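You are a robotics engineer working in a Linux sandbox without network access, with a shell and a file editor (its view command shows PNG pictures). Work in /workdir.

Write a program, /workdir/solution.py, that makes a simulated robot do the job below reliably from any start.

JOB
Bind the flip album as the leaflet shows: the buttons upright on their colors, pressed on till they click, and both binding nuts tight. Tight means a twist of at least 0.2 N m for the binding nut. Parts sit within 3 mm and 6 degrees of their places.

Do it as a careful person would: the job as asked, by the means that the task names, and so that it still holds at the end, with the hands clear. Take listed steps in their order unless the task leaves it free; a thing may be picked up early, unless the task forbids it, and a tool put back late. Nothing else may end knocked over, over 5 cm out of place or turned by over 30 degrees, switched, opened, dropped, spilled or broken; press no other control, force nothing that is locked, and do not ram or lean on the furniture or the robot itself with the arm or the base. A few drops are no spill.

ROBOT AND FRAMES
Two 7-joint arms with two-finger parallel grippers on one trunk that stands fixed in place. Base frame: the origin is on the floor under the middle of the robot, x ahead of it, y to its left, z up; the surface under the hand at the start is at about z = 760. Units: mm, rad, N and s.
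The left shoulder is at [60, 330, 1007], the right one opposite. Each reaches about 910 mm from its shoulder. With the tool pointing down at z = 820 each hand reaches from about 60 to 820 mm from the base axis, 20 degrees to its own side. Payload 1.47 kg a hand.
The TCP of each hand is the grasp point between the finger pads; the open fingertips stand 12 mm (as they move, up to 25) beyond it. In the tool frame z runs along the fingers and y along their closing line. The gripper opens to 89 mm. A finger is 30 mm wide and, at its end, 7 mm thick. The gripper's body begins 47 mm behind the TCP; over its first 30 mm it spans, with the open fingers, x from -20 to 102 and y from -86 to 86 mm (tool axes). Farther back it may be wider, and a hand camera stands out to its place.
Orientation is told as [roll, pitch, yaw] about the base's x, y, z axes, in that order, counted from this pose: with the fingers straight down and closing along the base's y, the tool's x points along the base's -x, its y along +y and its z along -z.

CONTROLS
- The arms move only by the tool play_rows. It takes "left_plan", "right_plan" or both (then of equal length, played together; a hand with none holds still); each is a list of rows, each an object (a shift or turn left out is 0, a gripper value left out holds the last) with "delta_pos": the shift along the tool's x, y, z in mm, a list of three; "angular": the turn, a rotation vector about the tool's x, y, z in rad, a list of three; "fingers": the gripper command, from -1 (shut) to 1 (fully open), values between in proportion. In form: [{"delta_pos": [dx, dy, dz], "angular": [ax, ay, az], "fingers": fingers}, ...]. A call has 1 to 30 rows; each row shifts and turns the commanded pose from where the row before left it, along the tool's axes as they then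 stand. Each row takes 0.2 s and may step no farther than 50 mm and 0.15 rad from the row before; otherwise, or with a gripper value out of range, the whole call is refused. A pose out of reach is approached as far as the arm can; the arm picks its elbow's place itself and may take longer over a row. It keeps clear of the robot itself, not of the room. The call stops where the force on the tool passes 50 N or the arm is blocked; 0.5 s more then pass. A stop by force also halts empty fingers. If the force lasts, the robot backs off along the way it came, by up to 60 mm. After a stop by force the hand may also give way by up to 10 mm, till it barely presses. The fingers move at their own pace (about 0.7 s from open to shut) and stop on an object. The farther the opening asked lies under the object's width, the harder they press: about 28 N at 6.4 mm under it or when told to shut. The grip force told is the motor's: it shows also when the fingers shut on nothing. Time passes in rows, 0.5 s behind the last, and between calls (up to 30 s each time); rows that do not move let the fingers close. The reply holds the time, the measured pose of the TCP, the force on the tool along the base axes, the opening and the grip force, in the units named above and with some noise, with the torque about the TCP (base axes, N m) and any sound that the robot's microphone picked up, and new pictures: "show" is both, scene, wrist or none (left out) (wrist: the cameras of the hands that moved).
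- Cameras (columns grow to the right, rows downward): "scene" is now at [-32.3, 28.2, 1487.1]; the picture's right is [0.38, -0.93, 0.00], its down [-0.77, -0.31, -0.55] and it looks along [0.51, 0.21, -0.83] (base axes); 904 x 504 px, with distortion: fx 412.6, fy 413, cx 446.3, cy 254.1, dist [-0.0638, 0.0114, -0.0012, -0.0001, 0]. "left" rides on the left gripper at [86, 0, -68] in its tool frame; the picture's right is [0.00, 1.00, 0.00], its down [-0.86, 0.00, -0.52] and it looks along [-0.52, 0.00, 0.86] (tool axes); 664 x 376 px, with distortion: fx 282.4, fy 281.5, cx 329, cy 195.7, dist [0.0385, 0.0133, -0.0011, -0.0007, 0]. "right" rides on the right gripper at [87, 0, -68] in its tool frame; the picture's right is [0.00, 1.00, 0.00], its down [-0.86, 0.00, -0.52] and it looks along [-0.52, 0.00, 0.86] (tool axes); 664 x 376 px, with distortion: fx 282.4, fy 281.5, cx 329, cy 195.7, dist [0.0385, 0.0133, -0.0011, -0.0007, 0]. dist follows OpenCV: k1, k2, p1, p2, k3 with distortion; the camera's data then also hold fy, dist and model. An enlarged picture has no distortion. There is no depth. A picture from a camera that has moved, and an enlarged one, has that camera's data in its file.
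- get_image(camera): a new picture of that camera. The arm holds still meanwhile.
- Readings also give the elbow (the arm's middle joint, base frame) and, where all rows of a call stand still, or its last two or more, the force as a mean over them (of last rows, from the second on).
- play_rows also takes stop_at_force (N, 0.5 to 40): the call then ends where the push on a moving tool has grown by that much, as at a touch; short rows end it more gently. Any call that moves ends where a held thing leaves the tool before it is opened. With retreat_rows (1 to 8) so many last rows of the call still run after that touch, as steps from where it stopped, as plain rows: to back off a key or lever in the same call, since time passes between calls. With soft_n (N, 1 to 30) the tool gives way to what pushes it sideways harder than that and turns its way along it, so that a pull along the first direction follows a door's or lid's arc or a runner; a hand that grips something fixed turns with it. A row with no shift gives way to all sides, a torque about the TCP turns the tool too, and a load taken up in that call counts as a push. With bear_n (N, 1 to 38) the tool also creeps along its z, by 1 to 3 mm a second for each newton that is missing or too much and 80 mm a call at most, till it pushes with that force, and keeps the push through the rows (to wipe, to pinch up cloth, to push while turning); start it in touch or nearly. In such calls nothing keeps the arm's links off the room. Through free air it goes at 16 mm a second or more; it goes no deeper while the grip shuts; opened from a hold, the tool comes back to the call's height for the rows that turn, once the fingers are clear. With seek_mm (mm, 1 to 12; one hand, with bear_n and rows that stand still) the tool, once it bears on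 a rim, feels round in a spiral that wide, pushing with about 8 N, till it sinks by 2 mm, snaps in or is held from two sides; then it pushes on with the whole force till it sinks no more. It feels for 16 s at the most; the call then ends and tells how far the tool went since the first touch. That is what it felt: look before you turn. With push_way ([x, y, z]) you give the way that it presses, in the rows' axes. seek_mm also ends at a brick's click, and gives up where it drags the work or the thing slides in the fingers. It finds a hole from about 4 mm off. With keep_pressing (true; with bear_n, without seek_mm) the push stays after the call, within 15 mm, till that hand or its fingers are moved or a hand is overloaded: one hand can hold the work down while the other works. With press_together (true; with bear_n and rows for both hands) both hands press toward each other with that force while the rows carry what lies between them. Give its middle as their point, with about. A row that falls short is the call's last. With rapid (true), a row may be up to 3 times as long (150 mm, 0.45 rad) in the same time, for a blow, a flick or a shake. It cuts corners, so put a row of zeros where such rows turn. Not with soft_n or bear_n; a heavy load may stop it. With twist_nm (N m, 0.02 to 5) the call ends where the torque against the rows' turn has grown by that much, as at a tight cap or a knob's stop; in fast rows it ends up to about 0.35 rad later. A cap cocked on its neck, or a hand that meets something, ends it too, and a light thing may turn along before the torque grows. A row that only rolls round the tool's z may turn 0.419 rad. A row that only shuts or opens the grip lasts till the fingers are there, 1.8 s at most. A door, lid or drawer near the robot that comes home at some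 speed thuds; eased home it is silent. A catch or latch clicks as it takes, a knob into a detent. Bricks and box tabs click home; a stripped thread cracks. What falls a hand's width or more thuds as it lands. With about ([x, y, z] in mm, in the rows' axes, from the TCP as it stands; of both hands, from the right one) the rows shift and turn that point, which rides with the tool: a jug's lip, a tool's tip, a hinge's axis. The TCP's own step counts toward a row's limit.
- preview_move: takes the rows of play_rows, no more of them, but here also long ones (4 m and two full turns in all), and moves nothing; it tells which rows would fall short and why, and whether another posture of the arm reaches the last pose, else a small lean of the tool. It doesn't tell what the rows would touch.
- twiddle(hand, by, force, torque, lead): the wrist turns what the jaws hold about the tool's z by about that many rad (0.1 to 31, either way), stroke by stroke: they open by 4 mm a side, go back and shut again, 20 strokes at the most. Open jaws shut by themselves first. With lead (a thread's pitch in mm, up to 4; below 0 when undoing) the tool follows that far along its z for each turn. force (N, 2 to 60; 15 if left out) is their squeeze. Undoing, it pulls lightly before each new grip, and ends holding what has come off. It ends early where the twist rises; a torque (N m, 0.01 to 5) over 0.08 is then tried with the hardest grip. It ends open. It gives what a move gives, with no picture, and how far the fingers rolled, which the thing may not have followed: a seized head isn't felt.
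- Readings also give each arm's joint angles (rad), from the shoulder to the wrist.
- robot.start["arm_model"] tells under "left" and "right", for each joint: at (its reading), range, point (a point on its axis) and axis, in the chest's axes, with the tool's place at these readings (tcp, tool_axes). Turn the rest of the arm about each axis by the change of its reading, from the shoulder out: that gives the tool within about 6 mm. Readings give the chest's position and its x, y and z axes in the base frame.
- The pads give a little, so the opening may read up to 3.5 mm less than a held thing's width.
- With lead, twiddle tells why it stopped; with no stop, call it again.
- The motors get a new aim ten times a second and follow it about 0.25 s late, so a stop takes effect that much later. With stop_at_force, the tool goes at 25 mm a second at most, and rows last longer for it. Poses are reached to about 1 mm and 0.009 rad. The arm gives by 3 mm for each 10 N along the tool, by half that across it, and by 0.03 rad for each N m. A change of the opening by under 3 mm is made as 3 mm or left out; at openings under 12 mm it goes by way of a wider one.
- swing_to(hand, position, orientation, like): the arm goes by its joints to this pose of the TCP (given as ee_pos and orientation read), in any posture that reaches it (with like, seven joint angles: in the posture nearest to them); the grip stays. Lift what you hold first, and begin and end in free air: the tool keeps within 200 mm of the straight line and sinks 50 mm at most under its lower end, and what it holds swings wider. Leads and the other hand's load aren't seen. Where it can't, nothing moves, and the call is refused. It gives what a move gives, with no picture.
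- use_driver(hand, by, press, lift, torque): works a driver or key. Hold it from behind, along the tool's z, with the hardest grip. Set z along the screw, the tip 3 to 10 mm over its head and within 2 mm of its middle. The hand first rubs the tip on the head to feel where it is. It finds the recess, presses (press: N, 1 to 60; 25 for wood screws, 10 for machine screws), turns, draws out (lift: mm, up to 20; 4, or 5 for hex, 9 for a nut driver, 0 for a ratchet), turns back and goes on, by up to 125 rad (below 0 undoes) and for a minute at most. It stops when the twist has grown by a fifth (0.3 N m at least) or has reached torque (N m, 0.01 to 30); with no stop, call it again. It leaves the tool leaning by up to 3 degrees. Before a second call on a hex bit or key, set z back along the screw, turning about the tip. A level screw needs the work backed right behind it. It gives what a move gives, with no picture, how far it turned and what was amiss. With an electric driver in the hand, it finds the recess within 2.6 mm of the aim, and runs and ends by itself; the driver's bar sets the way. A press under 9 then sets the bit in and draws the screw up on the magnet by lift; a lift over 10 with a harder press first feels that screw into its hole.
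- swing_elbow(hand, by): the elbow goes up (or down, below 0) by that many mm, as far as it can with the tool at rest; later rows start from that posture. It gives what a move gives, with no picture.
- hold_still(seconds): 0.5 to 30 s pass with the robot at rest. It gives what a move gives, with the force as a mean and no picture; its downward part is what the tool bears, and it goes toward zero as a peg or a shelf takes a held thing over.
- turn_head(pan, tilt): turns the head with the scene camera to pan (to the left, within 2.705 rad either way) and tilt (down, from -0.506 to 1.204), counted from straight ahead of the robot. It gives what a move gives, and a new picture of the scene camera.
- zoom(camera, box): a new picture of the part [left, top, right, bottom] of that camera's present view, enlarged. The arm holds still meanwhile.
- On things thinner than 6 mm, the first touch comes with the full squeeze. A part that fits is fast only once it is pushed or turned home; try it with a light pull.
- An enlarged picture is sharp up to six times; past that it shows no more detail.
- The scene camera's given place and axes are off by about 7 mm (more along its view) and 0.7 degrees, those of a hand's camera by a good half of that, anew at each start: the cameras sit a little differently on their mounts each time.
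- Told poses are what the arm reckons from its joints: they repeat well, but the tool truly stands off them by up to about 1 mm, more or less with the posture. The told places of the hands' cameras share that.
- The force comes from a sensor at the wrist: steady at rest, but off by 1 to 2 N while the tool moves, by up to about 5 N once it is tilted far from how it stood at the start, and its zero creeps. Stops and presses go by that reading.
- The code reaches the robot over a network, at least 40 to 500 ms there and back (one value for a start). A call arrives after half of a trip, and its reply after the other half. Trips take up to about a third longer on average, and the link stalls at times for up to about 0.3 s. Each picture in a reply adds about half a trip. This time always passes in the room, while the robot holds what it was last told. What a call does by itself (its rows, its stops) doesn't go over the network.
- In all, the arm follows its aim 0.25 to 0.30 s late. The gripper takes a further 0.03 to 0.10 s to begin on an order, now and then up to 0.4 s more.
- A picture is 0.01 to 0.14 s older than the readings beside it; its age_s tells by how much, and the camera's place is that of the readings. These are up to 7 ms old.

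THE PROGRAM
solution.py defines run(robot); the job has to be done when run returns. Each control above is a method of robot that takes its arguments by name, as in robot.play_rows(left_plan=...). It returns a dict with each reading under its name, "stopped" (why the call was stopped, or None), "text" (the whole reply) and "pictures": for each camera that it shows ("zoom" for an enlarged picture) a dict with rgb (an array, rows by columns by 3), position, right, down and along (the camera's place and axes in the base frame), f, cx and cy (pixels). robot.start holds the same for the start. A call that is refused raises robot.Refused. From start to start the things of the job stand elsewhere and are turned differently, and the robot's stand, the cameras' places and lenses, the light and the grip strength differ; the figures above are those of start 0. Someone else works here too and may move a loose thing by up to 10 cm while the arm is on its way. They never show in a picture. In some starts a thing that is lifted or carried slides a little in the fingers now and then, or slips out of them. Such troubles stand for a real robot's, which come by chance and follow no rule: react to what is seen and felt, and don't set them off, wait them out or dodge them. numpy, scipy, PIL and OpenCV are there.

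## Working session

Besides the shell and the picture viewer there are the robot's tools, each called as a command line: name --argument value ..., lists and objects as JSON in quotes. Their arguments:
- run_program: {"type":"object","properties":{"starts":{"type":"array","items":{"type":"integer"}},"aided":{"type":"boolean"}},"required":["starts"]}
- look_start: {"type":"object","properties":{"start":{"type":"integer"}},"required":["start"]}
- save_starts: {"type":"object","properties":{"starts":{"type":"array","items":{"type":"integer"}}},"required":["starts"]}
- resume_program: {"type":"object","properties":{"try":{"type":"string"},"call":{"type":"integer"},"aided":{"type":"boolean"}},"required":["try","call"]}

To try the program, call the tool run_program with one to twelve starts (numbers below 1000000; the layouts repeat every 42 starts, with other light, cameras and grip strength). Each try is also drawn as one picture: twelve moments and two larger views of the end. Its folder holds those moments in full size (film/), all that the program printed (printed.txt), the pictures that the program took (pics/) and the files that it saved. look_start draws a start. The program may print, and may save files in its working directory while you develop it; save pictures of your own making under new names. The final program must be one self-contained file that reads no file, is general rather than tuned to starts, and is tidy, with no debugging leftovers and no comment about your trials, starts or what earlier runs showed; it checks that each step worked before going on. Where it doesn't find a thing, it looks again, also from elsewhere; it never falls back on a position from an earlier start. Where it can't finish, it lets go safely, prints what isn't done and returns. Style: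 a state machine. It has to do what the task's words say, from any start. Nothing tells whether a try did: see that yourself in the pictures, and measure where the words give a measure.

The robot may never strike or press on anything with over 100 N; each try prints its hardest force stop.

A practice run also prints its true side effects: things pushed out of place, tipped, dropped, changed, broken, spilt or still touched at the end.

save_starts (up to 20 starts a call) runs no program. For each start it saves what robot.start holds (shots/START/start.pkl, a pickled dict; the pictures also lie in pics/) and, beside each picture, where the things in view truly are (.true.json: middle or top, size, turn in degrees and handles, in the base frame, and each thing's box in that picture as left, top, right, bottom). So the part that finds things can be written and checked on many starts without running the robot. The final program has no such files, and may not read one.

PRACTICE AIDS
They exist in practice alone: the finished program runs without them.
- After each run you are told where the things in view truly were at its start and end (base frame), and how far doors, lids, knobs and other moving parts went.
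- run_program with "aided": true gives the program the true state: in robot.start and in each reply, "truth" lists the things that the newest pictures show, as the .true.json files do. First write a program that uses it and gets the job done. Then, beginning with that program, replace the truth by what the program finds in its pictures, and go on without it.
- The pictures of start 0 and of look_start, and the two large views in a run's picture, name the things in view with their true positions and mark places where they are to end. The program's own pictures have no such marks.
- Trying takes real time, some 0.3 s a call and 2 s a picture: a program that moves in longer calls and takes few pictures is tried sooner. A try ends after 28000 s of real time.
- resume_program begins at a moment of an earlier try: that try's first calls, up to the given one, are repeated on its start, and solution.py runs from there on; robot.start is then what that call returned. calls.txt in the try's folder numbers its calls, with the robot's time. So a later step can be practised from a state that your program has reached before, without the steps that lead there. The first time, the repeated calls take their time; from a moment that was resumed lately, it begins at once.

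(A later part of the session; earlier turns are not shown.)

```bash
cd /workdir; ls; wc -l src/*; cat build.sh; ls runs 2>/dev/null | tail -5
```

```text
build.sh
dev
pics
runs
shots
solution.py
src
start0
   61 src/00_head.py
   62 src/10_geometry.py
   83 src/15_outline.py
  174 src/20_view.py
  193 src/30_parts.py
  101 src/35_bench.py
  190 src/40_survey.py
  262 src/50_hand.py
  108 src/60_plan.py
  417 src/70_job.py
 1651 total
#!/bin/bash
cd /workdir
cat src/[0-9]*.py > solution.py
[ "$1" = final ] || cat dev/wrap.py >> solution.py
python -c "import ast;ast.parse(open('solution.py').read())"
022_start5
023_start13
024_start0
024_start13
024_start5
```

```bash
cd /workdir; cat src/70_job.py
```

```text
# ---------------------------------------------------------------- the job

UP = np.array([0.0, 0.0, 1.0])
TILES = (-315, -105, 105, 315)


class Job:
    """The state machine. Each state returns the next one, or raises a Setback, which leads to recover."""

    def __init__(self, robot):
        self.link = Link(robot)
        self.hands = [Hand(self.link, 'left'), Hand(self.link, 'right')]  # the hand at work comes first
        self.bench = self.part = self.plan = None
        self.begin_step()

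    @property
    def hand(self):
        return self.hands[0]

    def run(self):
        state = self.survey
        while state:
            try:
                state = state()
            except Setback as setback:
                print(f'Setback: {setback}.')
                self.setbacks += 1
                state = self.recover if self.setbacks <= MAX_SETBACKS else self.give_up

    # ------------------------------------------------------------ states

    def survey(self):
        """Finds the board and the parts with the head camera."""
        for hand in self.hands:
            hand.go(hand.rest_pose(), 40.0)
        views, board = self.head_views()
        self.bench = Bench(levelled(board, BOARD_Z))
        for sighting in sightings(self.head_charts(views, board), self.bench.wanted(), self.bench.bound()):
            _, part, view = sighting
            if len(part.kind.riser):
                self.bench.risers.append(Part(part.kind, view.slid(levelled(part.pose), RISER_Z + part.kind.depth)))
                self.bench.loose.append(self.bench.risers[-1])
            else:
                self.bench.loose.append(settled(sighting, self.bench.relief(), 15))
        return self.register

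    def register(self):
        """Measures the album with a hand camera, and moves all that the head has found to match."""
        bench = self.bench
        sheet = bench.top_sheet()
        score, seen, view = measure(self.inspect(sheet, 30, np.pi / 2 + self.setbacks, 130), sheet, 20, sheet.kind.yaws(0.07))
        if score < sheet.kind.least_score:
            raise Setback('the album does not show clearly')
        bench.move(view.slid(levelled(seen.pose), sheet.pose[2, 3]) @ np.linalg.inv(sheet.pose))
        bench.registered = True
        return self.choose

    def choose(self):
        """Plans how to get a part for the step at hand into the album."""
        bench = self.bench
        if bench.done == len(STEPS):
            return self.finish
        seat = bench.seat()
        parts = [part for part in bench.loose if part.kind is seat.kind]
        if not parts:
            return self.search
        parts.sort(key=lambda part: (not part.seen_by, apart(part.pose, seat.pose)))
        self.plan = next(filter(None, self.plans(parts)), None)
        self.part = self.plan.part if self.plan else parts[0]
        if self.plan:
            return self.pick if self.plan.grasp.hand in self.part.seen_by else self.look
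        if self.part.seen_by:
            self.doubt(self.part)
            raise Setback(f'there is no way to pick up the {seat.kind.name}')
        return self.look

    def look(self):
        """Measures the chosen part from near by, with the hand that is to pick it up."""
        part, first = self.part, heading(self.hand.pose)
        if self.plan:
            self.employ(self.plan.grasp.hand)
            first = heading(part.pose @ self.plan.grasp.tool)
        meant, yaws = self.hand, part.kind.yaws(np.pi if part.kind.round else 0.12)
        for turn in (0, np.pi / 2):
            sighting = measure(self.inspect(part, 22, first + turn), part, 12, yaws)
            if sighting.score >= part.kind.least_score:
                self.bench.update(part, sighting)
                part.seen_by += [meant, self.hand]
                return self.choose
        self.doubt(part)
        raise Setback(f'the {part.kind.name} is not where it was seen')

    def pick(self):
        part, grasp = self.plan.part, self.plan.grasp
        self.employ(grasp.hand)
        hand, seen, up = self.hand, shifted(part.pose, part.offset), part.pose[:3, 2]
        tool = seen @ grasp.tool
        for other in self.bench.loose:
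            other.seen_by = []
        hand.travel(shifted(tool, 30 * up), self.bench.relief(), grasp.width + grasp.gap)
        if hand.approach(tool, up, (22, 12, 0)) > 2.5:
            self.shunned.append(tool[:3, 1])
            raise Setback(f'the fingers met something over the {part.kind.name}')
        hand.ease()
        before = hand.pose
        hand.grip(grasp.width - SQUEEZE)
        if not hand.holds(grasp.width) or (hand.pose[:3, 3] - before[:3, 3]) @ up > 2:
            hand.grip(grasp.width + grasp.gap)
            self.shunned.append(tool[:3, 1])
            raise Setback(f'the fingers did not get hold of the {part.kind.name}')
        held = np.linalg.inv(hand.pose) @ seen
        centring = (np.linalg.inv(grasp.tool) - held)[1, 3]
        hand.load = Load(part.kind, shifted(held, (0, centring, 0)), grasp.width)
        self.bench.loose.remove(part)
        hand.go(shifted(hand.aim, 12 * up), 6.0)
        return self.carry

    def carry(self):
        """Brings the part over its free spot, or over the album to where the marks show past it."""
        hand, bench, relief = self.hand, self.bench, self.bench.relief()
        tool = self.plan.goal @ self.plan.grasp.tool
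        if not self.plan.binds:
            hand.travel(raised(tool, 20), relief)
            return self.set_down
        tool = raised(tool, ALBUM_Z + POST_HEIGHT + CLEARANCE + hand.load.kind.depth - self.plan.goal[2, 3])
        marks = np.vstack([moved(mark, ring(FIELD_RADIUS, 8) if hand.load.kind in BUTTONS else [(0, 0, 0), (0, 0, -THREAD_LENGTH)])
                           for mark in bench.marks()])
        around = (shifted(tool, aside) for radius in span(0, 100, 5) for aside in ring(radius, 12))
        around = (T for T in around if hand.reaches(T) and not relief.overreach(moved(T, hand.body())))
        hand.travel(next(hand.sighting_poses(around, marks, 7 + min(self.setbacks, 5)), tool), relief)
        return self.align

    def unload(self):
        """Plans to set down the part that the hand holds."""
        planner = Planner(self.bench, self.hands, [], self.hand.carried)
        self.plan = planner.relay([self.plan.grasp]) or planner.relay([self.plan.grasp], onward=False)
        if self.plan is None:
            raise Setback('there is no free spot')
        return self.carry

    def set_down(self):
        hand = self.hand
        hand.approach(self.plan.goal @ self.plan.grasp.tool, UP, (6, -3))
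        hand.ease()
        part = hand.release()
        self.bench.loose.append(Part(part.kind, levelled(part.pose, BOARD_Z + part.kind.depth)))
        self.withdraw()
        return self.choose

    def align(self):
        """Measures how the part sits in the fingers, and where the album stands."""
        hand, part = self.hand, self.hand.carried
        kind = part.kind
        leans = [angle * hand.pose[:3, 1] for angle in (-0.3, -0.15, 0.15, 0.3)]
        score, seen, _ = measure(hand.view(part.body, 8), part, 6, kind.yaws(0.15), leans)
        if score >= kind.least_score - 0.15:
            T = seen.pose
            if len(kind.holes):
                views = [hand.view(moved(T, [hole]), 8) for hole in kind.holes]
                T, _ = refine(views, lambda _, eye: kind.outline(eye), T, (1, 1, 1, 0.004, 0.004, 0.01), (0.8, 0.5, 0.3))
            hand.load = hand.load._replace(pose=np.linalg.inv(hand.pose) @ T)
        self.plan = self.plan._replace(grasp=self.plan.grasp._replace(tool=np.linalg.inv(hand.load.pose)))
        if tool_tilt(self.plan.grasp.tool) > kind.seat_tilt + 0.15:
            return self.unload
        self.bench.album = find_album(hand, self.bench, 15 if self.setbacks > self.misses else 6)
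        return self.insert

    def insert(self):
        """Lowers the part onto the posts or its peg till it rests."""
        hand, kind = self.hand, self.hand.load.kind
        seat = self.bench.seat().pose
        turn = min(kind.seat_turns, key=lambda turn: abs(wrapped(yaw_of(hand.carried.pose) - yaw_of(seat) - turn)))
        tool = seat @ level(0, 0, 0, turn) @ self.plan.grasp.tool
        if self.misses > 1:
            tool = shifted(tool, ring(1.0, 5)[2 * self.misses % 5])
        entry, rest = kind.heights(STEPS[self.bench.done].seat)
        hand.go(raised(tool, hand.pose[2, 3] - tool[2, 3]), 12.0)
        self.placing = True
        height = hand.approach(tool, UP, (entry + 6, entry + 2.5, max(entry - 5, rest - 2)))
        if height > max(entry - 3, rest + 1.5):
            self.misses += 1
            raise Setback(f'the {kind.name} did not go on')
        return self.press if kind in BUTTONS else self.start_nut if kind is NUT else self.slide

    def slide(self):
        """Leads the part down the posts, joggling it where it catches."""
        hand = self.hand
        home = raised(hand.aim, self.bench.seat().pose[2, 3] - hand.carried.pose[2, 3])
        height = hand.pose[2, 3] - home[2, 3]
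        for aside, force in zip([np.zeros(3)] * 2 + ring(0.7, 3), (TOUCH + 1, 6, 6, 6, PUSH)):
            if height > hand.load.kind.seat_drop + 1:
                height = hand.approach(shifted(home, aside), UP, [h for h in (3, -2) if h < height - 1], force)
        hand.ease()
        return self.let_go

    def press(self):
        """Presses the button on till it clicks."""
        self.press_down(PRESS)
        return self.let_go

    def push(self):
        """Pushes a part that isn't quite home down with the fingertips."""
        hand, bench, seat = self.hand, self.bench, self.bench.seat()
        spot = moved(seat.pose, seat.kind.holes).mean(0) if len(seat.kind.holes) else seat.pose[:3, 3]
        tools = [tool_at(spot + UP * fingertip(10), yaw_of(bench.album) + turn) for turn in ACROSS]
        tool = min(tools, key=lambda tool: abs(hand.roll(tool)) + 9 * (not hand.reaches(tool)))
        self.pushes += 1
        hand.travel(raised(tool, ALBUM_Z + POST_HEIGHT + CLEARANCE - spot[2]), bench.relief(plus=[seat]), 10)
        if seat.kind in BUTTONS:
            if hand.approach(tool, UP, (10, -1)) > -0.5:
                self.press_down(PRESS)
        else:
            hand.approach(tool, UP, (4, -2), PUSH)
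        self.withdraw()
        return self.check

    def start_nut(self):
        """Turns the nut about its post as far as the wrist goes, so that the thread takes it."""
        hand = self.hand
        axis, tool = hand.carried.pose[:3, 3], hand.aim
        hand.play([pose(axis - UP * turn * THREAD_PITCH / (2 * np.pi), (0, 0, -turn)) @ pose(-axis) @ tool
                   for turn in span(0, hand.present_roll() + MAX_ROLL - 0.5, 0.14)[1:]])
        hand.release()
        return self.tighten

    def tighten(self):
        """Screws the nut down till the twist stops two strokes in a row."""
        hand, seat = self.hand, self.bench.seat().pose
        width = 2 * NUT.radius
        tool = tool_at(seat[:3, 3] + UP * (fingertip(width) - 7), hand.bearing(hand.pose) - np.pi)
        hand.grip(width + 12)
        turned, stops = 0.0, 0
        while stops < 2:
            if turned > MOST_NUT_TURN:
                raise Setback('the nut does not get tight')
            hand.go(raised(tool, hand.pose[2, 3] - tool[2, 3]))
            hand.go(tool, 2.0)
            reply = self.link.call('twiddle', hand=hand.name, by=1.5 if stops else 12, force=15, torque=NUT_TORQUE, lead=THREAD_PITCH)
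            hand.aim = hand.pose
            stops = stops + 1 if 'torque asked for' in str(reply['stopped']) else 0
            turned += max(1.0, reply['fingers rolled'])
        self.withdraw()
        return self.check

    def let_go(self):
        self.hand.release()
        self.withdraw()
        return self.check

    def check(self):
        """Looks whether the part sits in its place."""
        bench, seat = self.bench, self.bench.seat()
        kind = seat.kind
        for turn in (0, np.pi / 2, -np.pi / 2):
            view = self.inspect(seat, 12, heading(self.hand.pose) + turn)
            score, seen, _ = measure(view, seat, 4, kind.yaws(0.2 if kind.round else 0.05), leans=())
            miss = np.linalg.inv(seat.pose) @ seen.pose
            if score >= kind.least_score - 0.15 and np.all(np.abs(miss[:3, 3]) < (4, 4, 2.2)) and tilt_of(miss) < 0.1:
                bench.done += 1
                self.begin_step()
                return self.choose
        if kind is not NUT and not self.pushes:
            return self.push
        self.placing, self.pushes, self.last_seen = False, 0, seat.pose
        raise Setback(f'the {kind.name} is not in its place')

    def search(self):
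        """Looks for a part that is missing for the step at hand."""
        bench, kind = self.bench, self.bench.seat().kind
        known = sum(part.kind is kind for part in bench.loose)
        for charts in self.prospects():
            missing = bench.wanted() - Counter(part.kind for part in bench.loose)
            for sighting in sightings(charts, missing, bench.bound() + bench.loose):
                bench.loose.append(settled(sighting, bench.relief(), 8))
            if sum(part.kind is kind for part in bench.loose) > known:
                self.last_seen = None
                return self.choose
        self.last_seen = None
        self.setbacks += 3
        raise Setback(f'the {kind.name} is nowhere to be seen')

    def recover(self):
        """Lifts the hand clear and takes the job up again."""
        if self.bench is None:
            return self.survey
        hand = self.hand
        if hand.lost:
            self.last_seen, hand.lost = hand.pose, False
        self.withdraw()
        if hand.load:
            self.placing = False
            return self.carry if self.plan else self.unload
        if not self.bench.registered:
            return self.register
        return self.check if self.placing else self.choose if self.last_seen is None else self.search

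    def give_up(self):
        """Sets down what the hand holds, and tells what is left undone."""
        try:
            if self.bench:
                self.withdraw()
                if self.hand.load:
                    for state in (self.unload, self.carry, self.set_down):
                        state()
                self.park()
        except Setback as setback:
            print(f'Setback: {setback}.')
        print('Not done:', ', '.join(step.kind.name for step in STEPS[self.bench.done if self.bench else 0:]))

    def finish(self):
        self.park()
        print('The album is bound.')

    # ------------------------------------------------------------ what the states share

    def begin_step(self):
        self.setbacks = self.misses = self.pushes = 0
        self.shunned = []       # closing lines along which a grasp has failed
        self.placing = False    # whether the part may be in the album by now
        self.last_seen = None   # where to search first for a part that has gone missing

    def plans(self, parts):
        """Plans for these parts, the simplest first; the last resort is to move a neighbour out of the way."""
        planners = [Planner(self.bench, self.hands, self.shunned, part) for part in parts]
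        for makeshift in (False, True):
            yield from (planner.direct(planner.part.pose, makeshift) for planner in planners)
            yield from (planner.relay(planner.grasps(planner.part.pose, makeshift)) for planner in planners)
        part = parts[0]
        if part.seen_by and not any(planners[0].grasps(part.pose, False)):
            for other in sorted(self.bench.loose, key=lambda other: apart(part.pose, other.pose))[1:4]:
                if any(Planner(self.bench, self.hands, [], part, [other]).grasps(part.pose, False)):
                    planner = Planner(self.bench, self.hands, self.shunned, other)
                    yield planner.relay(planner.grasps(other.pose, False), onward=False)

    def press_down(self, force):
        """Presses straight down till something clicks or the push reaches this force."""
        hand = self.hand
        self.link.heard = ''
        while 'snap' not in self.link.heard and hand.push < force - 5 and hand.pose[2, 3] > self.bench.seat().pose[2, 3]:
            if hand.go(raised(hand.aim, -8), 0.8, force - hand.push):
                break
        hand.ease()

    def doubt(self, part):
        """Forgets a part, so that it is searched for anew."""
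        self.last_seen = part.pose
        self.bench.loose.remove(part)

    def withdraw(self):
        """Lifts the hand straight up till it and its load are over everything near."""
        hand = self.hand
        room = self.bench.relief().room(moved(hand.pose, hand.body()), 8)
        if room < 2 * CLEARANCE:
            hand.go(raised(hand.aim, min(2 * CLEARANCE - room, 70)), 8.0)

    def park(self):
        if apart(self.hand.pose, self.hand.rest_pose()) > 20:
            self.hand.travel(self.hand.rest_pose(), self.bench.relief())

    def employ(self, hand):
        """Puts a hand to work while the other one rests."""
        if hand is not self.hand:
            self.park()
            self.hands.reverse()
        if not hand.calibrated:
            place = moved(self.bench.board, (-30, np.clip(hand.shoulder[1] - self.bench.board[1, 3], -250, 0), 130))
            hand.travel(tool_at(place, hand.side * np.pi / 2 + 0.2 * self.setbacks), self.bench.relief())
            hand.calibrate()

    def inspect(self, part, margin, first_heading, distance=110):
        """A view of a part from near by, with the hand at work if that gets there."""
        relief = self.bench.relief(without=[part])
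        for hand in list(self.hands):
            tool = next(viewpoints(hand, relief, part.body.max(0)[2] * UP + part.pose[:3, 3] * (1, 1, 0), first_heading, distance), None)
            if tool is not None:
                self.employ(hand)
                hand.travel(tool, self.bench.relief(plus=[part]), LOOKING_OPENING)
                return hand.view_past(part.body[::7], margin)
        raise Setback(f'no hand gets a view of the {part.kind.name}')

    def head_views(self):
        """Enlarged pictures along the board, and the board's pose as the head camera has it."""
        for turn in (None, (0.0, 0.95), (0.4, 0.95), (-0.4, 0.95)):
            reply = self.link.call('turn_head', pan=turn[0], tilt=turn[1]) if turn else self.link.call('get_image', camera='scene')
            wide = View(reply['pictures']['scene'])
            board = find_board(wide)
            if board is not None:
                views = [View(self.link.zoom('scene', wide.camera, moved(board, lattice([-150, 160], [y - 150, y + 150], [0]))))
                         for y in TILES]
                return views, fit_board(views, board)
        raise Setback('the board is not in sight')

    def head_charts(self, views, board):
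        relief = self.bench.relief(without=self.bench.loose)
        for view in views:
            view.camera = self.bench.board @ np.linalg.inv(board) @ view.camera
        return [Chart(view, relief, (0, y), (160, 175)) for view, y in zip(views, TILES)]

    def hand_chart(self, x, y, first_heading):
        bench = self.bench
        view = self.inspect(Part(WASHER, bench.board @ level(x, y, 70)), 70, first_heading, 120)
        return Chart(view, bench.relief(without=bench.loose), (x, y), (170, 170))

    def prospects(self):
        """Charts to search in: round the last known place, from the head, and all along the board."""
        first_heading = np.pi / 2 + np.pi * self.setbacks
        if self.last_seen is not None:
            x, y, _ = moved(np.linalg.inv(self.bench.board), self.last_seen[:3, 3])
            yield [self.hand_chart(np.clip(x, -60, 60), np.clip(y, -400, 400), first_heading)]
        self.park()
        yield self.head_charts(*self.head_views())
        for y in span(-360, 360, 120):
            yield [self.hand_chart(0, y, first_heading)]


def run(robot):
    Job(robot).run()
```

```bash
cd /workdir; cat src/00_head.py src/10_geometry.py src/30_parts.py src/35_bench.py
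```

```text
"""Binds the flip album as its leaflet shows.

The head camera finds the board and the parts on and round it. Each part is then measured with a hand
camera, picked up, measured again in the fingers, and put in its place under force control; a look at
the album confirms each step. A part that lies badly or out of the placing hand's reach is first set
down on a free spot of the board. Units: mm, rad, N and N m; poses are 4 x 4 matrices in the base frame.
"""
from collections import Counter, namedtuple
from functools import lru_cache
from itertools import islice, product

import cv2
import numpy as np
from scipy.spatial import cKDTree
from scipy.spatial.transform import Rotation

# The workplace
TABLE_Z = 760.0
BOARD_HALF = (114.4, 405.0)
BOARD_DEPTH = 6.0
BOARD_Z = TABLE_Z + BOARD_DEPTH
RISER_Z = BOARD_Z + 9           # pages, spacers and washers are laid out on risers
CLUTTER_X = BOARD_HALF[0] + 30  # flat things lie this far behind the board's middle,
WALL_X = BOARD_HALF[0] + 40     # and from here on things stand that lean away from it
WALL_SLOPE = 0.3

# The album, whose frame lies in the middle of the back cover's top face, with x toward the posts
ALBUM_Z = BOARD_Z + 14.8
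POST_X, POST_Y, POST_HEIGHT = 20.0, 40.0, 53.1
PEG_X, PEG_HEIGHT, FIELD_RADIUS = -13.0, 4.4, 12.42
THREAD_PITCH, THREAD_LENGTH, NUT_TEETH = 1.0, 8.8, 24
NUT_ENTRY = 3.0                 # how far a nut slides over its post before the thread begins
NUT_TORQUE, MOST_NUT_TURN = 0.35, 70.0

# The robot
SHOULDER = np.array([60.0, 330.0, 1007.0])
WRIST_LENGTH, SHOULDER_OFFSET, ARM_LENGTH = 247.0, 76.0, 630.0
MAX_ROLL = 2.7                  # of the last joint, either way
GIVE = 0.5                      # of the arm along the tool, in mm for each N
FULL_OPENING, LOOKING_OPENING = 89.0, 70.0
CAMERA_PLACE, CAMERA_TILT = (86.5, 0, -67.5), 0.544
DOWN = np.diag([-1.0, 1.0, -1.0, 1.0])
PARK = np.array([330.0, 540.0, 1060.0])

# Handling
SQUEEZE, RELEASE = 7.0, 4.0     # the opening asked under a part's width to hold it, and over it to let go
CLEARANCE = 10.0                # over everything on the way
LOWEST_TRAVEL = BOARD_Z + 26
MOST_TOOL_TILT, MOST_DROP = 0.7, 3.0
TOUCH, PUSH, PRESS = 3.0, 8.0, 28.0
MAKESHIFT = 10                  # the penalty of a hold that is only used when there is no other way
MAX_SETBACKS = 12               # in one step of the leaflet

# Pictures
FAINTEST_EDGE, FAIR_EDGE, CLEAR_EDGE = 0.8, 3.0, 5.0


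class Setback(Exception):
    """Something went otherwise than planned."""


# ---------------------------------------------------------------- poses (4 x 4, mm and rad)

def pose(place=(0, 0, 0), turn=(0, 0, 0)):
    """The pose with that origin, turned by that rotation vector."""
    T = np.eye(4)
    T[:3, :3] = cv2.Rodrigues(np.array(turn, float))[0]
    T[:3, 3] = place
    return T


def level(x, y, z, yaw=0.0):
    return pose((x, y, z), (0, 0, yaw))


def shifted(T, by):
    return pose(by) @ T


def moved(T, points):
    return np.asarray(points, float) @ T[:3, :3].T + T[:3, 3]


def turn_of(T):
    return Rotation.from_matrix(T[:3, :3]).as_rotvec()


def yaw_of(T):
    """The turn about the vertical that is left once the lean of a z-up pose is taken out."""
    return np.arctan2(T[1, 0] - T[0, 1], T[0, 0] + T[1, 1])


def lean_of(T):
    """The level rotation vector that tips the vertical onto the pose's z."""
    return turn_of(T @ pose(turn=(0, 0, -yaw_of(T))))


def tilt_of(T):
    return np.arccos(np.clip(T[2, 2], -1, 1))


def wrapped(angle):
    return (angle + np.pi) % (2 * np.pi) - np.pi


def apart(A, B):
    """The level distance between two poses."""
    return np.hypot(*(A[:2, 3] - B[:2, 3]))


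def levelled(T, z=None):
    return level(T[0, 3], T[1, 3], T[2, 3] if z is None else z, yaw_of(T))


def raised(T, by):
    return shifted(T, (0, 0, by))


def ring(radius, count):
    """Level vectors of that length, evenly all round."""
    return [radius * np.array([np.cos(a), np.sin(a), 0]) for a in np.arange(count) * 2 * np.pi / count]


# ---------------------------------------------------------------- the kinds of parts
# A part's frame lies in the middle of its top face, with x toward the posts once it is in the album.
# Colours are shares of red and green (red, green and blue add up to 3) next to those of the board's wood,
# in dim and in bright light.

# A way to hold a part: the point between the pads, the tool's headings, the part's width there, how far
# the fingertips may go beyond that point, how far the tool may stand off it sideways, and a penalty.
Hold = namedtuple('Hold', 'centre headings width depths offsets cost')
ACROSS = (np.pi / 2, -np.pi / 2)
ALL_ROUND, HALF_ROUND = np.radians(np.arange(0, 360, 15)), np.radians(np.arange(0, 180, 3))


class Kind:
    round = False
    period = 2 * np.pi          # the turn after which it looks the same
    seat_turns = (0.0,)         # the turns at which it may go into the album
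    leans = ring(0.14, 4)       # how it may lie when it doesn't lie level
    seat_tilt = 0.2             # how far the tool may lean when it puts it in place
    seat_margin = 0             # the room that the fingers need there,
    seat_drop = MOST_DROP       # and how far over its place they may let go of it
    least_score = 0.68
    spread = (2, 2, 3, 0.12, 0.12, 0.1)  # how far a fit may shift and turn it
    riser = holes = np.zeros((0, 3))

    def middle(self, T):
        return moved(T, (0, 0, -self.depth / 2))

    def unlike(self, colour):
        return np.min([np.linalg.norm(colour - shade, axis=-1) for shade in self.shades], axis=0)

    def heights(self, seat):
        """How far over its seat it meets what it goes onto, and how far over it it comes to rest."""
        return POST_HEIGHT + self.depth - seat[2, 3], 0.0

    def yaws(self, within):
        """The turns to try when its yaw is known to within so much."""
        pitch = min(0.2, self.period / 3) if self.round else 0.035
        return np.arange(-min(within, self.period / 2), min(within, self.period / 2), pitch) + pitch / 2


class Sheet(Kind):
    """A page or the front cover."""
    spread = (2, 2, 3, 0.05, 0.05, 0.03)
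    holes = lattice([POST_X], [-POST_Y, POST_Y], [0])

    def __init__(self, name, shades, depth, marks, reliefs, holds=()):
        self.name, self.shades, self.depth = name, shades, depth
        self.edges = joined(box(0, 0, 0, 29, 60), *(arc(*hole, 3.42) for hole in self.holes), marks)
        self.body = np.vstack([block(0, 0, 29, 60, 0, -depth), *reliefs])
        self.riser = block(0, 0, 14, 45, -depth)
        self.holds = [Hold((0, 0, -depth), ACROSS, 58, (3.5, 2), (0, -15, 15, -28, 28), 0),
                      Hold((0, 0, -depth), ACROSS, 58, (-0.3,), (0, -15, 15, -28, 28), MAKESHIFT), *holds]

    def outline(self, eye):
        return self.edges


def page(name, *shades):
    return Sheet(name, shades, 1.8, joined(box(-9, -28, 0, 16, 26), box(-9, -28, 6, 10.6, 20.6, 1.0)),
                 [block(-9, -28, 12, 22, 6), cylinder(-9.5, 27, 17, 6), block(-11, 27, 12, 22, 6)],
                 [Hold((-9, -22, 3), ACROSS, 21.2, (2.5, 1.5), (0,), 1.5)])


class Spacer(Kind):
    name, depth, period, seat_turns = 'spacer', 6.0, np.pi, (0.0, np.pi)
    least_score, spread = 0.75, (2, 2, 3, 0.05, 0.008, 0.03)
    body, holes = block(0, 0, 7, 56, 0, -6), lattice([0], [-POST_Y, POST_Y], [0])
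    riser = np.vstack([block(0, s * 30, 22, 4, -6) for s in (-1, 1)])
    holds = [Hold((0, 0, -3), ACROSS, 14, (2.6, 1.6), (0, -8, 8), 0),
             Hold((0, 0, -3), ACROSS, 14, (2.6, 1.6, 0.6), (0, -16, 16, -30, 30), MAKESHIFT)]

    def outline(self, eye):
        return joined(box(0, 0, 0, 7, 56, 1.0, 1.5, eye, 6.0), *(arc(*hole, 3.45, pitch=0.6) for hole in self.holes))


class Washer(Kind):
    name, round, radius, depth, seat_turns = 'washer', True, 8.5, 3.6, ALL_ROUND
    leans, seat_margin, least_score = ring(0.3, 4), 4, 0.6
    shades = ((0.92, 0.97), (0.8, 0.93))
    body = cylinder(0, 0, 8.5, 0, -3.6)
    riser = np.vstack([cylinder(0, 0, 5.5, -3.6), cylinder(0, 0, 2.5, 4)])
    holds = [Hold((0, 0, -2), ALL_ROUND, 17, (4, 3), (0, -8, 8), 0),
             Hold((0, 0, -2), ALL_ROUND, 17, (1.3,), (0, -8, 8), MAKESHIFT)]

    def yaws(self, within):
        return (0.0,)

    def outline(self, eye):
        return joined(drum(eye, 8.5, -0.74, -3.4), arc(0, 0, -0.74, 8.5, *facing(eye, 0, 0, 8.5)),
                      arc(0, 0, 0, 3.42, pitch=0.6))


class Button(Kind):
    round, radius, depth = True, 11.0, 10.0
    leans, seat_tilt, seat_margin, seat_drop, least_score = ring(0.5, 4), 0.1, 2, -1, 0.7
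    body = cylinder(0, 0, 11, 0, -10)
    holds = [Hold((0, 0, -5), ACROSS, 22, (3, 1.5, 0), (0, -8, 8), 0),
             Hold((0, 0, -5), ALL_ROUND, 22, (3, 1.5, 0), (0, -8, 8), 0.4),
             Hold((0, 0, -5), ALL_ROUND, 22, (-1.3,), (0, -8, 8), MAKESHIFT)]

    def __init__(self, name, shades, peg_y, *icon):
        self.name, self.shades, self.peg_y = name, shades, peg_y
        self.icon = joined(*map(polygon, icon))

    def outline(self, eye):
        return joined(drum(eye, 11, -0.8, -9.6), self.icon)

    def heights(self, seat):
        return PEG_HEIGHT, PEG_HEIGHT - 0.7


class Nut(Kind):
    name, round, radius, depth, period, seat_turns = 'nut', True, 12.4, 20.0, 2 * np.pi / NUT_TEETH, ALL_ROUND
    leans, seat_tilt, seat_drop, least_score = ring(0.25, 4), 0.08, -1, 0.66
    shades = ((1.42, 1.2), (1.3, 1.18))
    body = np.vstack([cylinder(0, 0, 12.4, 0, -8), cylinder(0, 0, 6, -8, -20)])
    holds = [Hold((0, 0, -4.5), ALL_ROUND, 24.8, (4.5, 2), (0, -8, 8), 0)]

    def outline(self, eye):
        toward, half = facing(eye, 0, 0, 12.4)
        return joined(knurl(0, 11.4), knurl(-1, 12.4), knurl(-8, 12.4, toward, half - 0.1))

    def heights(self, seat):
        entry, _ = super().heights(seat)
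        return entry, entry - NUT_ENTRY


BUTTONS = [
    Button('pumpkin button', ((1.6, 0.96), (1.4, 0.95), (1.2, 0.95)), 42,
           '-6.8,3.9 -6.8,1.6 -7.4,0 -6.8,-1.6 -6.8,-3.9 -5.4,-5.7 -3.7,-6.6 -1.9,-6.85 0.9,-6.4 2.3,-5.6 3.5,-4.1 '
           '3.6,-1.7 3.9,-1.1 7,-1.6 7.2,0 4,0.8 3.6,1.7 3.5,4.1 2.3,5.6 0.9,6.4 -1.9,6.85 -3.7,6.6 -5.4,5.7',
           '-0.95,-3.95 -0.95,-1.3 1.7,-2.65', '-0.95,3.95 -0.95,1.3 1.7,2.65'),
    Button('ghost button', ((0.85, 0.7), (0.95, 0.72)), 14,
           '-7.4,5.55 -7.4,-5.55 -1.5,-4.6 -0.2,-6.4 1.1,-6.9 1.7,-6.3 1.15,-4.2 4.4,-3.75 5.8,-3.1 7,-1.6 7.4,0 '
           '7,1.6 5.8,3.1 4.4,3.75 1.15,4.2 1.7,6.3 1.1,6.9 -0.2,6.4 -1.5,4.6'),
    Button('cat button', ((0.9, 1.36), (0.93, 1.27)), -14,
           '-7.4,-3.9 -6.5,-4.1 -5.9,-5.9 -2.7,-6.9 0.7,-5.5 0.5,-4 -2.8,-5 -4.9,-4.4 -5.4,-2.8 -3.6,-3.2 -1.8,-3.1 '
           '-0.3,-2.3 0.8,-1 2.4,-2.3 7.3,-2.2 5.6,0.4 5.6,3.2 7.3,5.8 2.4,5.9 0.9,4.6 -0.3,6 -2.4,6.8 -4.1,6.8 '
           '-6,6.1 -7.4,6.1'),
    Button('bat button', ((1.24, 1.22), (1.07, 1.17), (0.9, 1.1)), -42,
           '-0.25,-8.3 4.1,-4.6 1.3,-2.4 0.9,-1.2 4.2,-1 2.6,0 4.2,1 0.9,1.2 1.3,2.4 4.1,4.6 -0.25,8.3 -0.35,6.25 '
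           '-3.1,5.15 -1.85,3.45 -4.1,2.15 -3.4,0.9 -4.5,0 -3.4,-0.9 -4.1,-2.15 -1.85,-3.45 -3.1,-5.15 -0.35,-6.25')]
BACK_COVER = page('back cover', (1.16, 1.04))
SHEETS = [page('green page', (0.91, 1.37)), page('cream page', (0.9, 0.99)),
          page('purple page', (0.85, 0.68)), page('orange page', (1.63, 0.97), (1.4, 0.95)),
          Sheet('front cover', ((0.83, 0.91),), 2.6,
                joined(*(arc(PEG_X, button.peg_y, 0, FIELD_RADIUS, pitch=1.5) for button in BUTTONS)),
                [cylinder(PEG_X, button.peg_y, 2.5, PEG_HEIGHT) for button in BUTTONS])]
SPACER, WASHER, NUT = Spacer(), Washer(), Nut()

JIG = np.vstack([block(0, s * 65, 35, 4, 0.5) for s in (-1, 1)]
                + [block(r * 32, s * 58, 3, 11, 0.5) for r in (-1, 1) for s in (-1, 1)]
                + [cylinder(POST_X, s * POST_Y, 3, POST_HEIGHT) for s in (-1, 1)])


def board_outline(eye):
    return box(0, 0, 0, *BOARD_HALF, 5.0, 5.0, eye, BOARD_DEPTH)


def tip_outline(eye):
    """A post's tip: its flat top, the shoulder under its cone, and the thread down to its groove."""
    toward, half = facing(eye, 0, 0, 3)
    shoulder = np.arccos(max(-1.0, -0.6 * eye[2] / max(1.0, np.hypot(*eye[:2]))))
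    return joined(arc(0, 0, 0, 2.0, pitch=0.25), arc(0, 0, -1.7, 3, toward, shoulder, 0.6),
                  flanks(eye, 0, 0, -1.7, -THREAD_LENGTH, 2.95), arc(0, 0, -THREAD_LENGTH, 3, toward, half - 0.2, 0.5))


def field_outline(eye):
    """The rim of the coloured field round a peg."""
    return arc(0, 0, 0, FIELD_RADIUS)


Step = namedtuple('Step', 'kind seat')


def leaflet():
    """The steps of the job: each part and its place in the album's frame."""
    z = 0.0
    for sheet in SHEETS:
        yield Step(SPACER, level(POST_X, 0, z + SPACER.depth))
        z += SPACER.depth + sheet.depth
        yield Step(sheet, level(0, 0, z))
    for button in BUTTONS:
        yield Step(button, level(PEG_X, button.peg_y, z + button.depth))
    for kind in (WASHER, NUT):
        z += kind.depth
        for side in (1, -1):
            yield Step(kind, level(POST_X, side * POST_Y, z))


STEPS = list(leaflet())


# ---------------------------------------------------------------- what is known of the workplace

class Part:
    def __init__(self, kind, T):
        self.kind, self.pose = kind, T
        self.seen_by = []       # the hands that have just measured it from near by,
        self.offset = np.zeros(3)  # and how far off this pose it then showed

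    @property
    def middle(self):
        return self.kind.middle(self.pose)

    @property
    def body(self):
        return moved(self.pose, self.kind.body)


class Relief:
    """The heights of everything round the board, on a grid of 1 mm."""
    HALF = np.array([300, 640])

    def __init__(self, board, points):
        self.board, self.frame = board, np.linalg.inv(levelled(board, 0.0))
        x, y = np.ogrid[-self.HALF[0]:self.HALF[0] + 1, -self.HALF[1]:self.HALF[1] + 1]
        high = (np.abs(x) <= BOARD_HALF[0]) & (np.abs(y) <= BOARD_HALF[1]) | (x >= CLUTTER_X)
        z = np.maximum(np.where(high, BOARD_Z, TABLE_Z), TABLE_Z + (x - WALL_X) / WALL_SLOPE).astype(np.float32)
        np.maximum.at(z, self.cells(points), points[:, 2])
        self.maps = {0: z}

    def cells(self, points):
        cells = np.clip(np.rint(moved(self.frame, points)[..., :2]).astype(int) + self.HALF, 0, 2 * self.HALF)
        return cells[..., 0], cells[..., 1]

    def heights(self, points, margin=0):
        """The greatest height within margin (whole mm) of each point."""
        if margin not in self.maps:
            self.maps[margin] = cv2.dilate(self.maps[0], cv2.getStructuringElement(cv2.MORPH_ELLIPSE, (2 * margin + 1,) * 2))
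        return self.maps[margin][self.cells(points)]

    def room(self, points, margin=0):
        """How far these points may sink before one touches."""
        return (points[..., 2] - self.heights(points, margin)).min(-1)

    def overreach(self, points):
        """How far these points stand in the wall behind the board."""
        local = moved(self.frame, points)
        return max(0.0, (local[:, 0] - WALL_X - WALL_SLOPE * (local[:, 2] - TABLE_Z)).max())


class Bench:
    def __init__(self, board):
        self.board, self.album = board, levelled(board, ALBUM_Z)
        self.risers, self.loose = [], []
        self.registered = False
        self.done = 0           # steps of the leaflet

    def move(self, by):
        """Moves the board with everything on it."""
        self.board, self.album = by @ self.board, by @ self.album
        for part in {*self.risers, *self.loose}:
            part.pose = by @ part.pose

    def seat(self, index=None):
        """A step's part in its place; by default that of the step at hand."""
        kind, seat = STEPS[self.done if index is None else index]
        return Part(kind, self.album @ seat)

    def bound(self):
        return [Part(BACK_COVER, self.album), *(self.seat(index) for index in range(self.done))]

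    def top_sheet(self):
        return [part for part in self.bound() if isinstance(part.kind, Sheet)][-1]

    def marks(self):
        """Where the album is measured for the step at hand: a button's field, or else the tips of the bare posts."""
        seat = self.seat()
        if seat.kind in BUTTONS:
            return [raised(seat.pose, -seat.kind.depth)]
        sides = (-1,) if self.bound()[-1].kind is NUT else (-1, 1)
        return [self.album @ level(POST_X, side * POST_Y, POST_HEIGHT) for side in sides]

    def wanted(self):
        return Counter(step.kind for step in STEPS[self.done:])

    def update(self, part, sighting):
        """Takes over a closer measurement of a loose part; the riser that it lies on goes with it."""
        T, z = sighting.part.pose, RISER_Z + part.kind.depth
        if part in self.risers and tilt_of(T) < 0.12 and abs(T[2, 3] - z) < 4:
            part.pose = sighting.view.slid(levelled(T), z)
        else:
            self.risers = [Part(riser.kind, riser.pose) if riser is part else riser for riser in self.risers]
            part.pose = settled(sighting, self.relief(without=[part]), 4).pose
        offset = T[:3, 3] - part.pose[:3, 3]
        part.offset = offset * min(0.8, 1.5 / max(abs(offset[2]), 0.1))

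    def relief(self, without=(), plus=()):
        parts = [part for part in (*self.bound(), *self.loose, *plus) if part not in without]
        return Relief(self.board, np.vstack([moved(self.album, JIG), *(part.body for part in parts),
                                             *(moved(part.pose, part.kind.riser) for part in self.risers)]))
```

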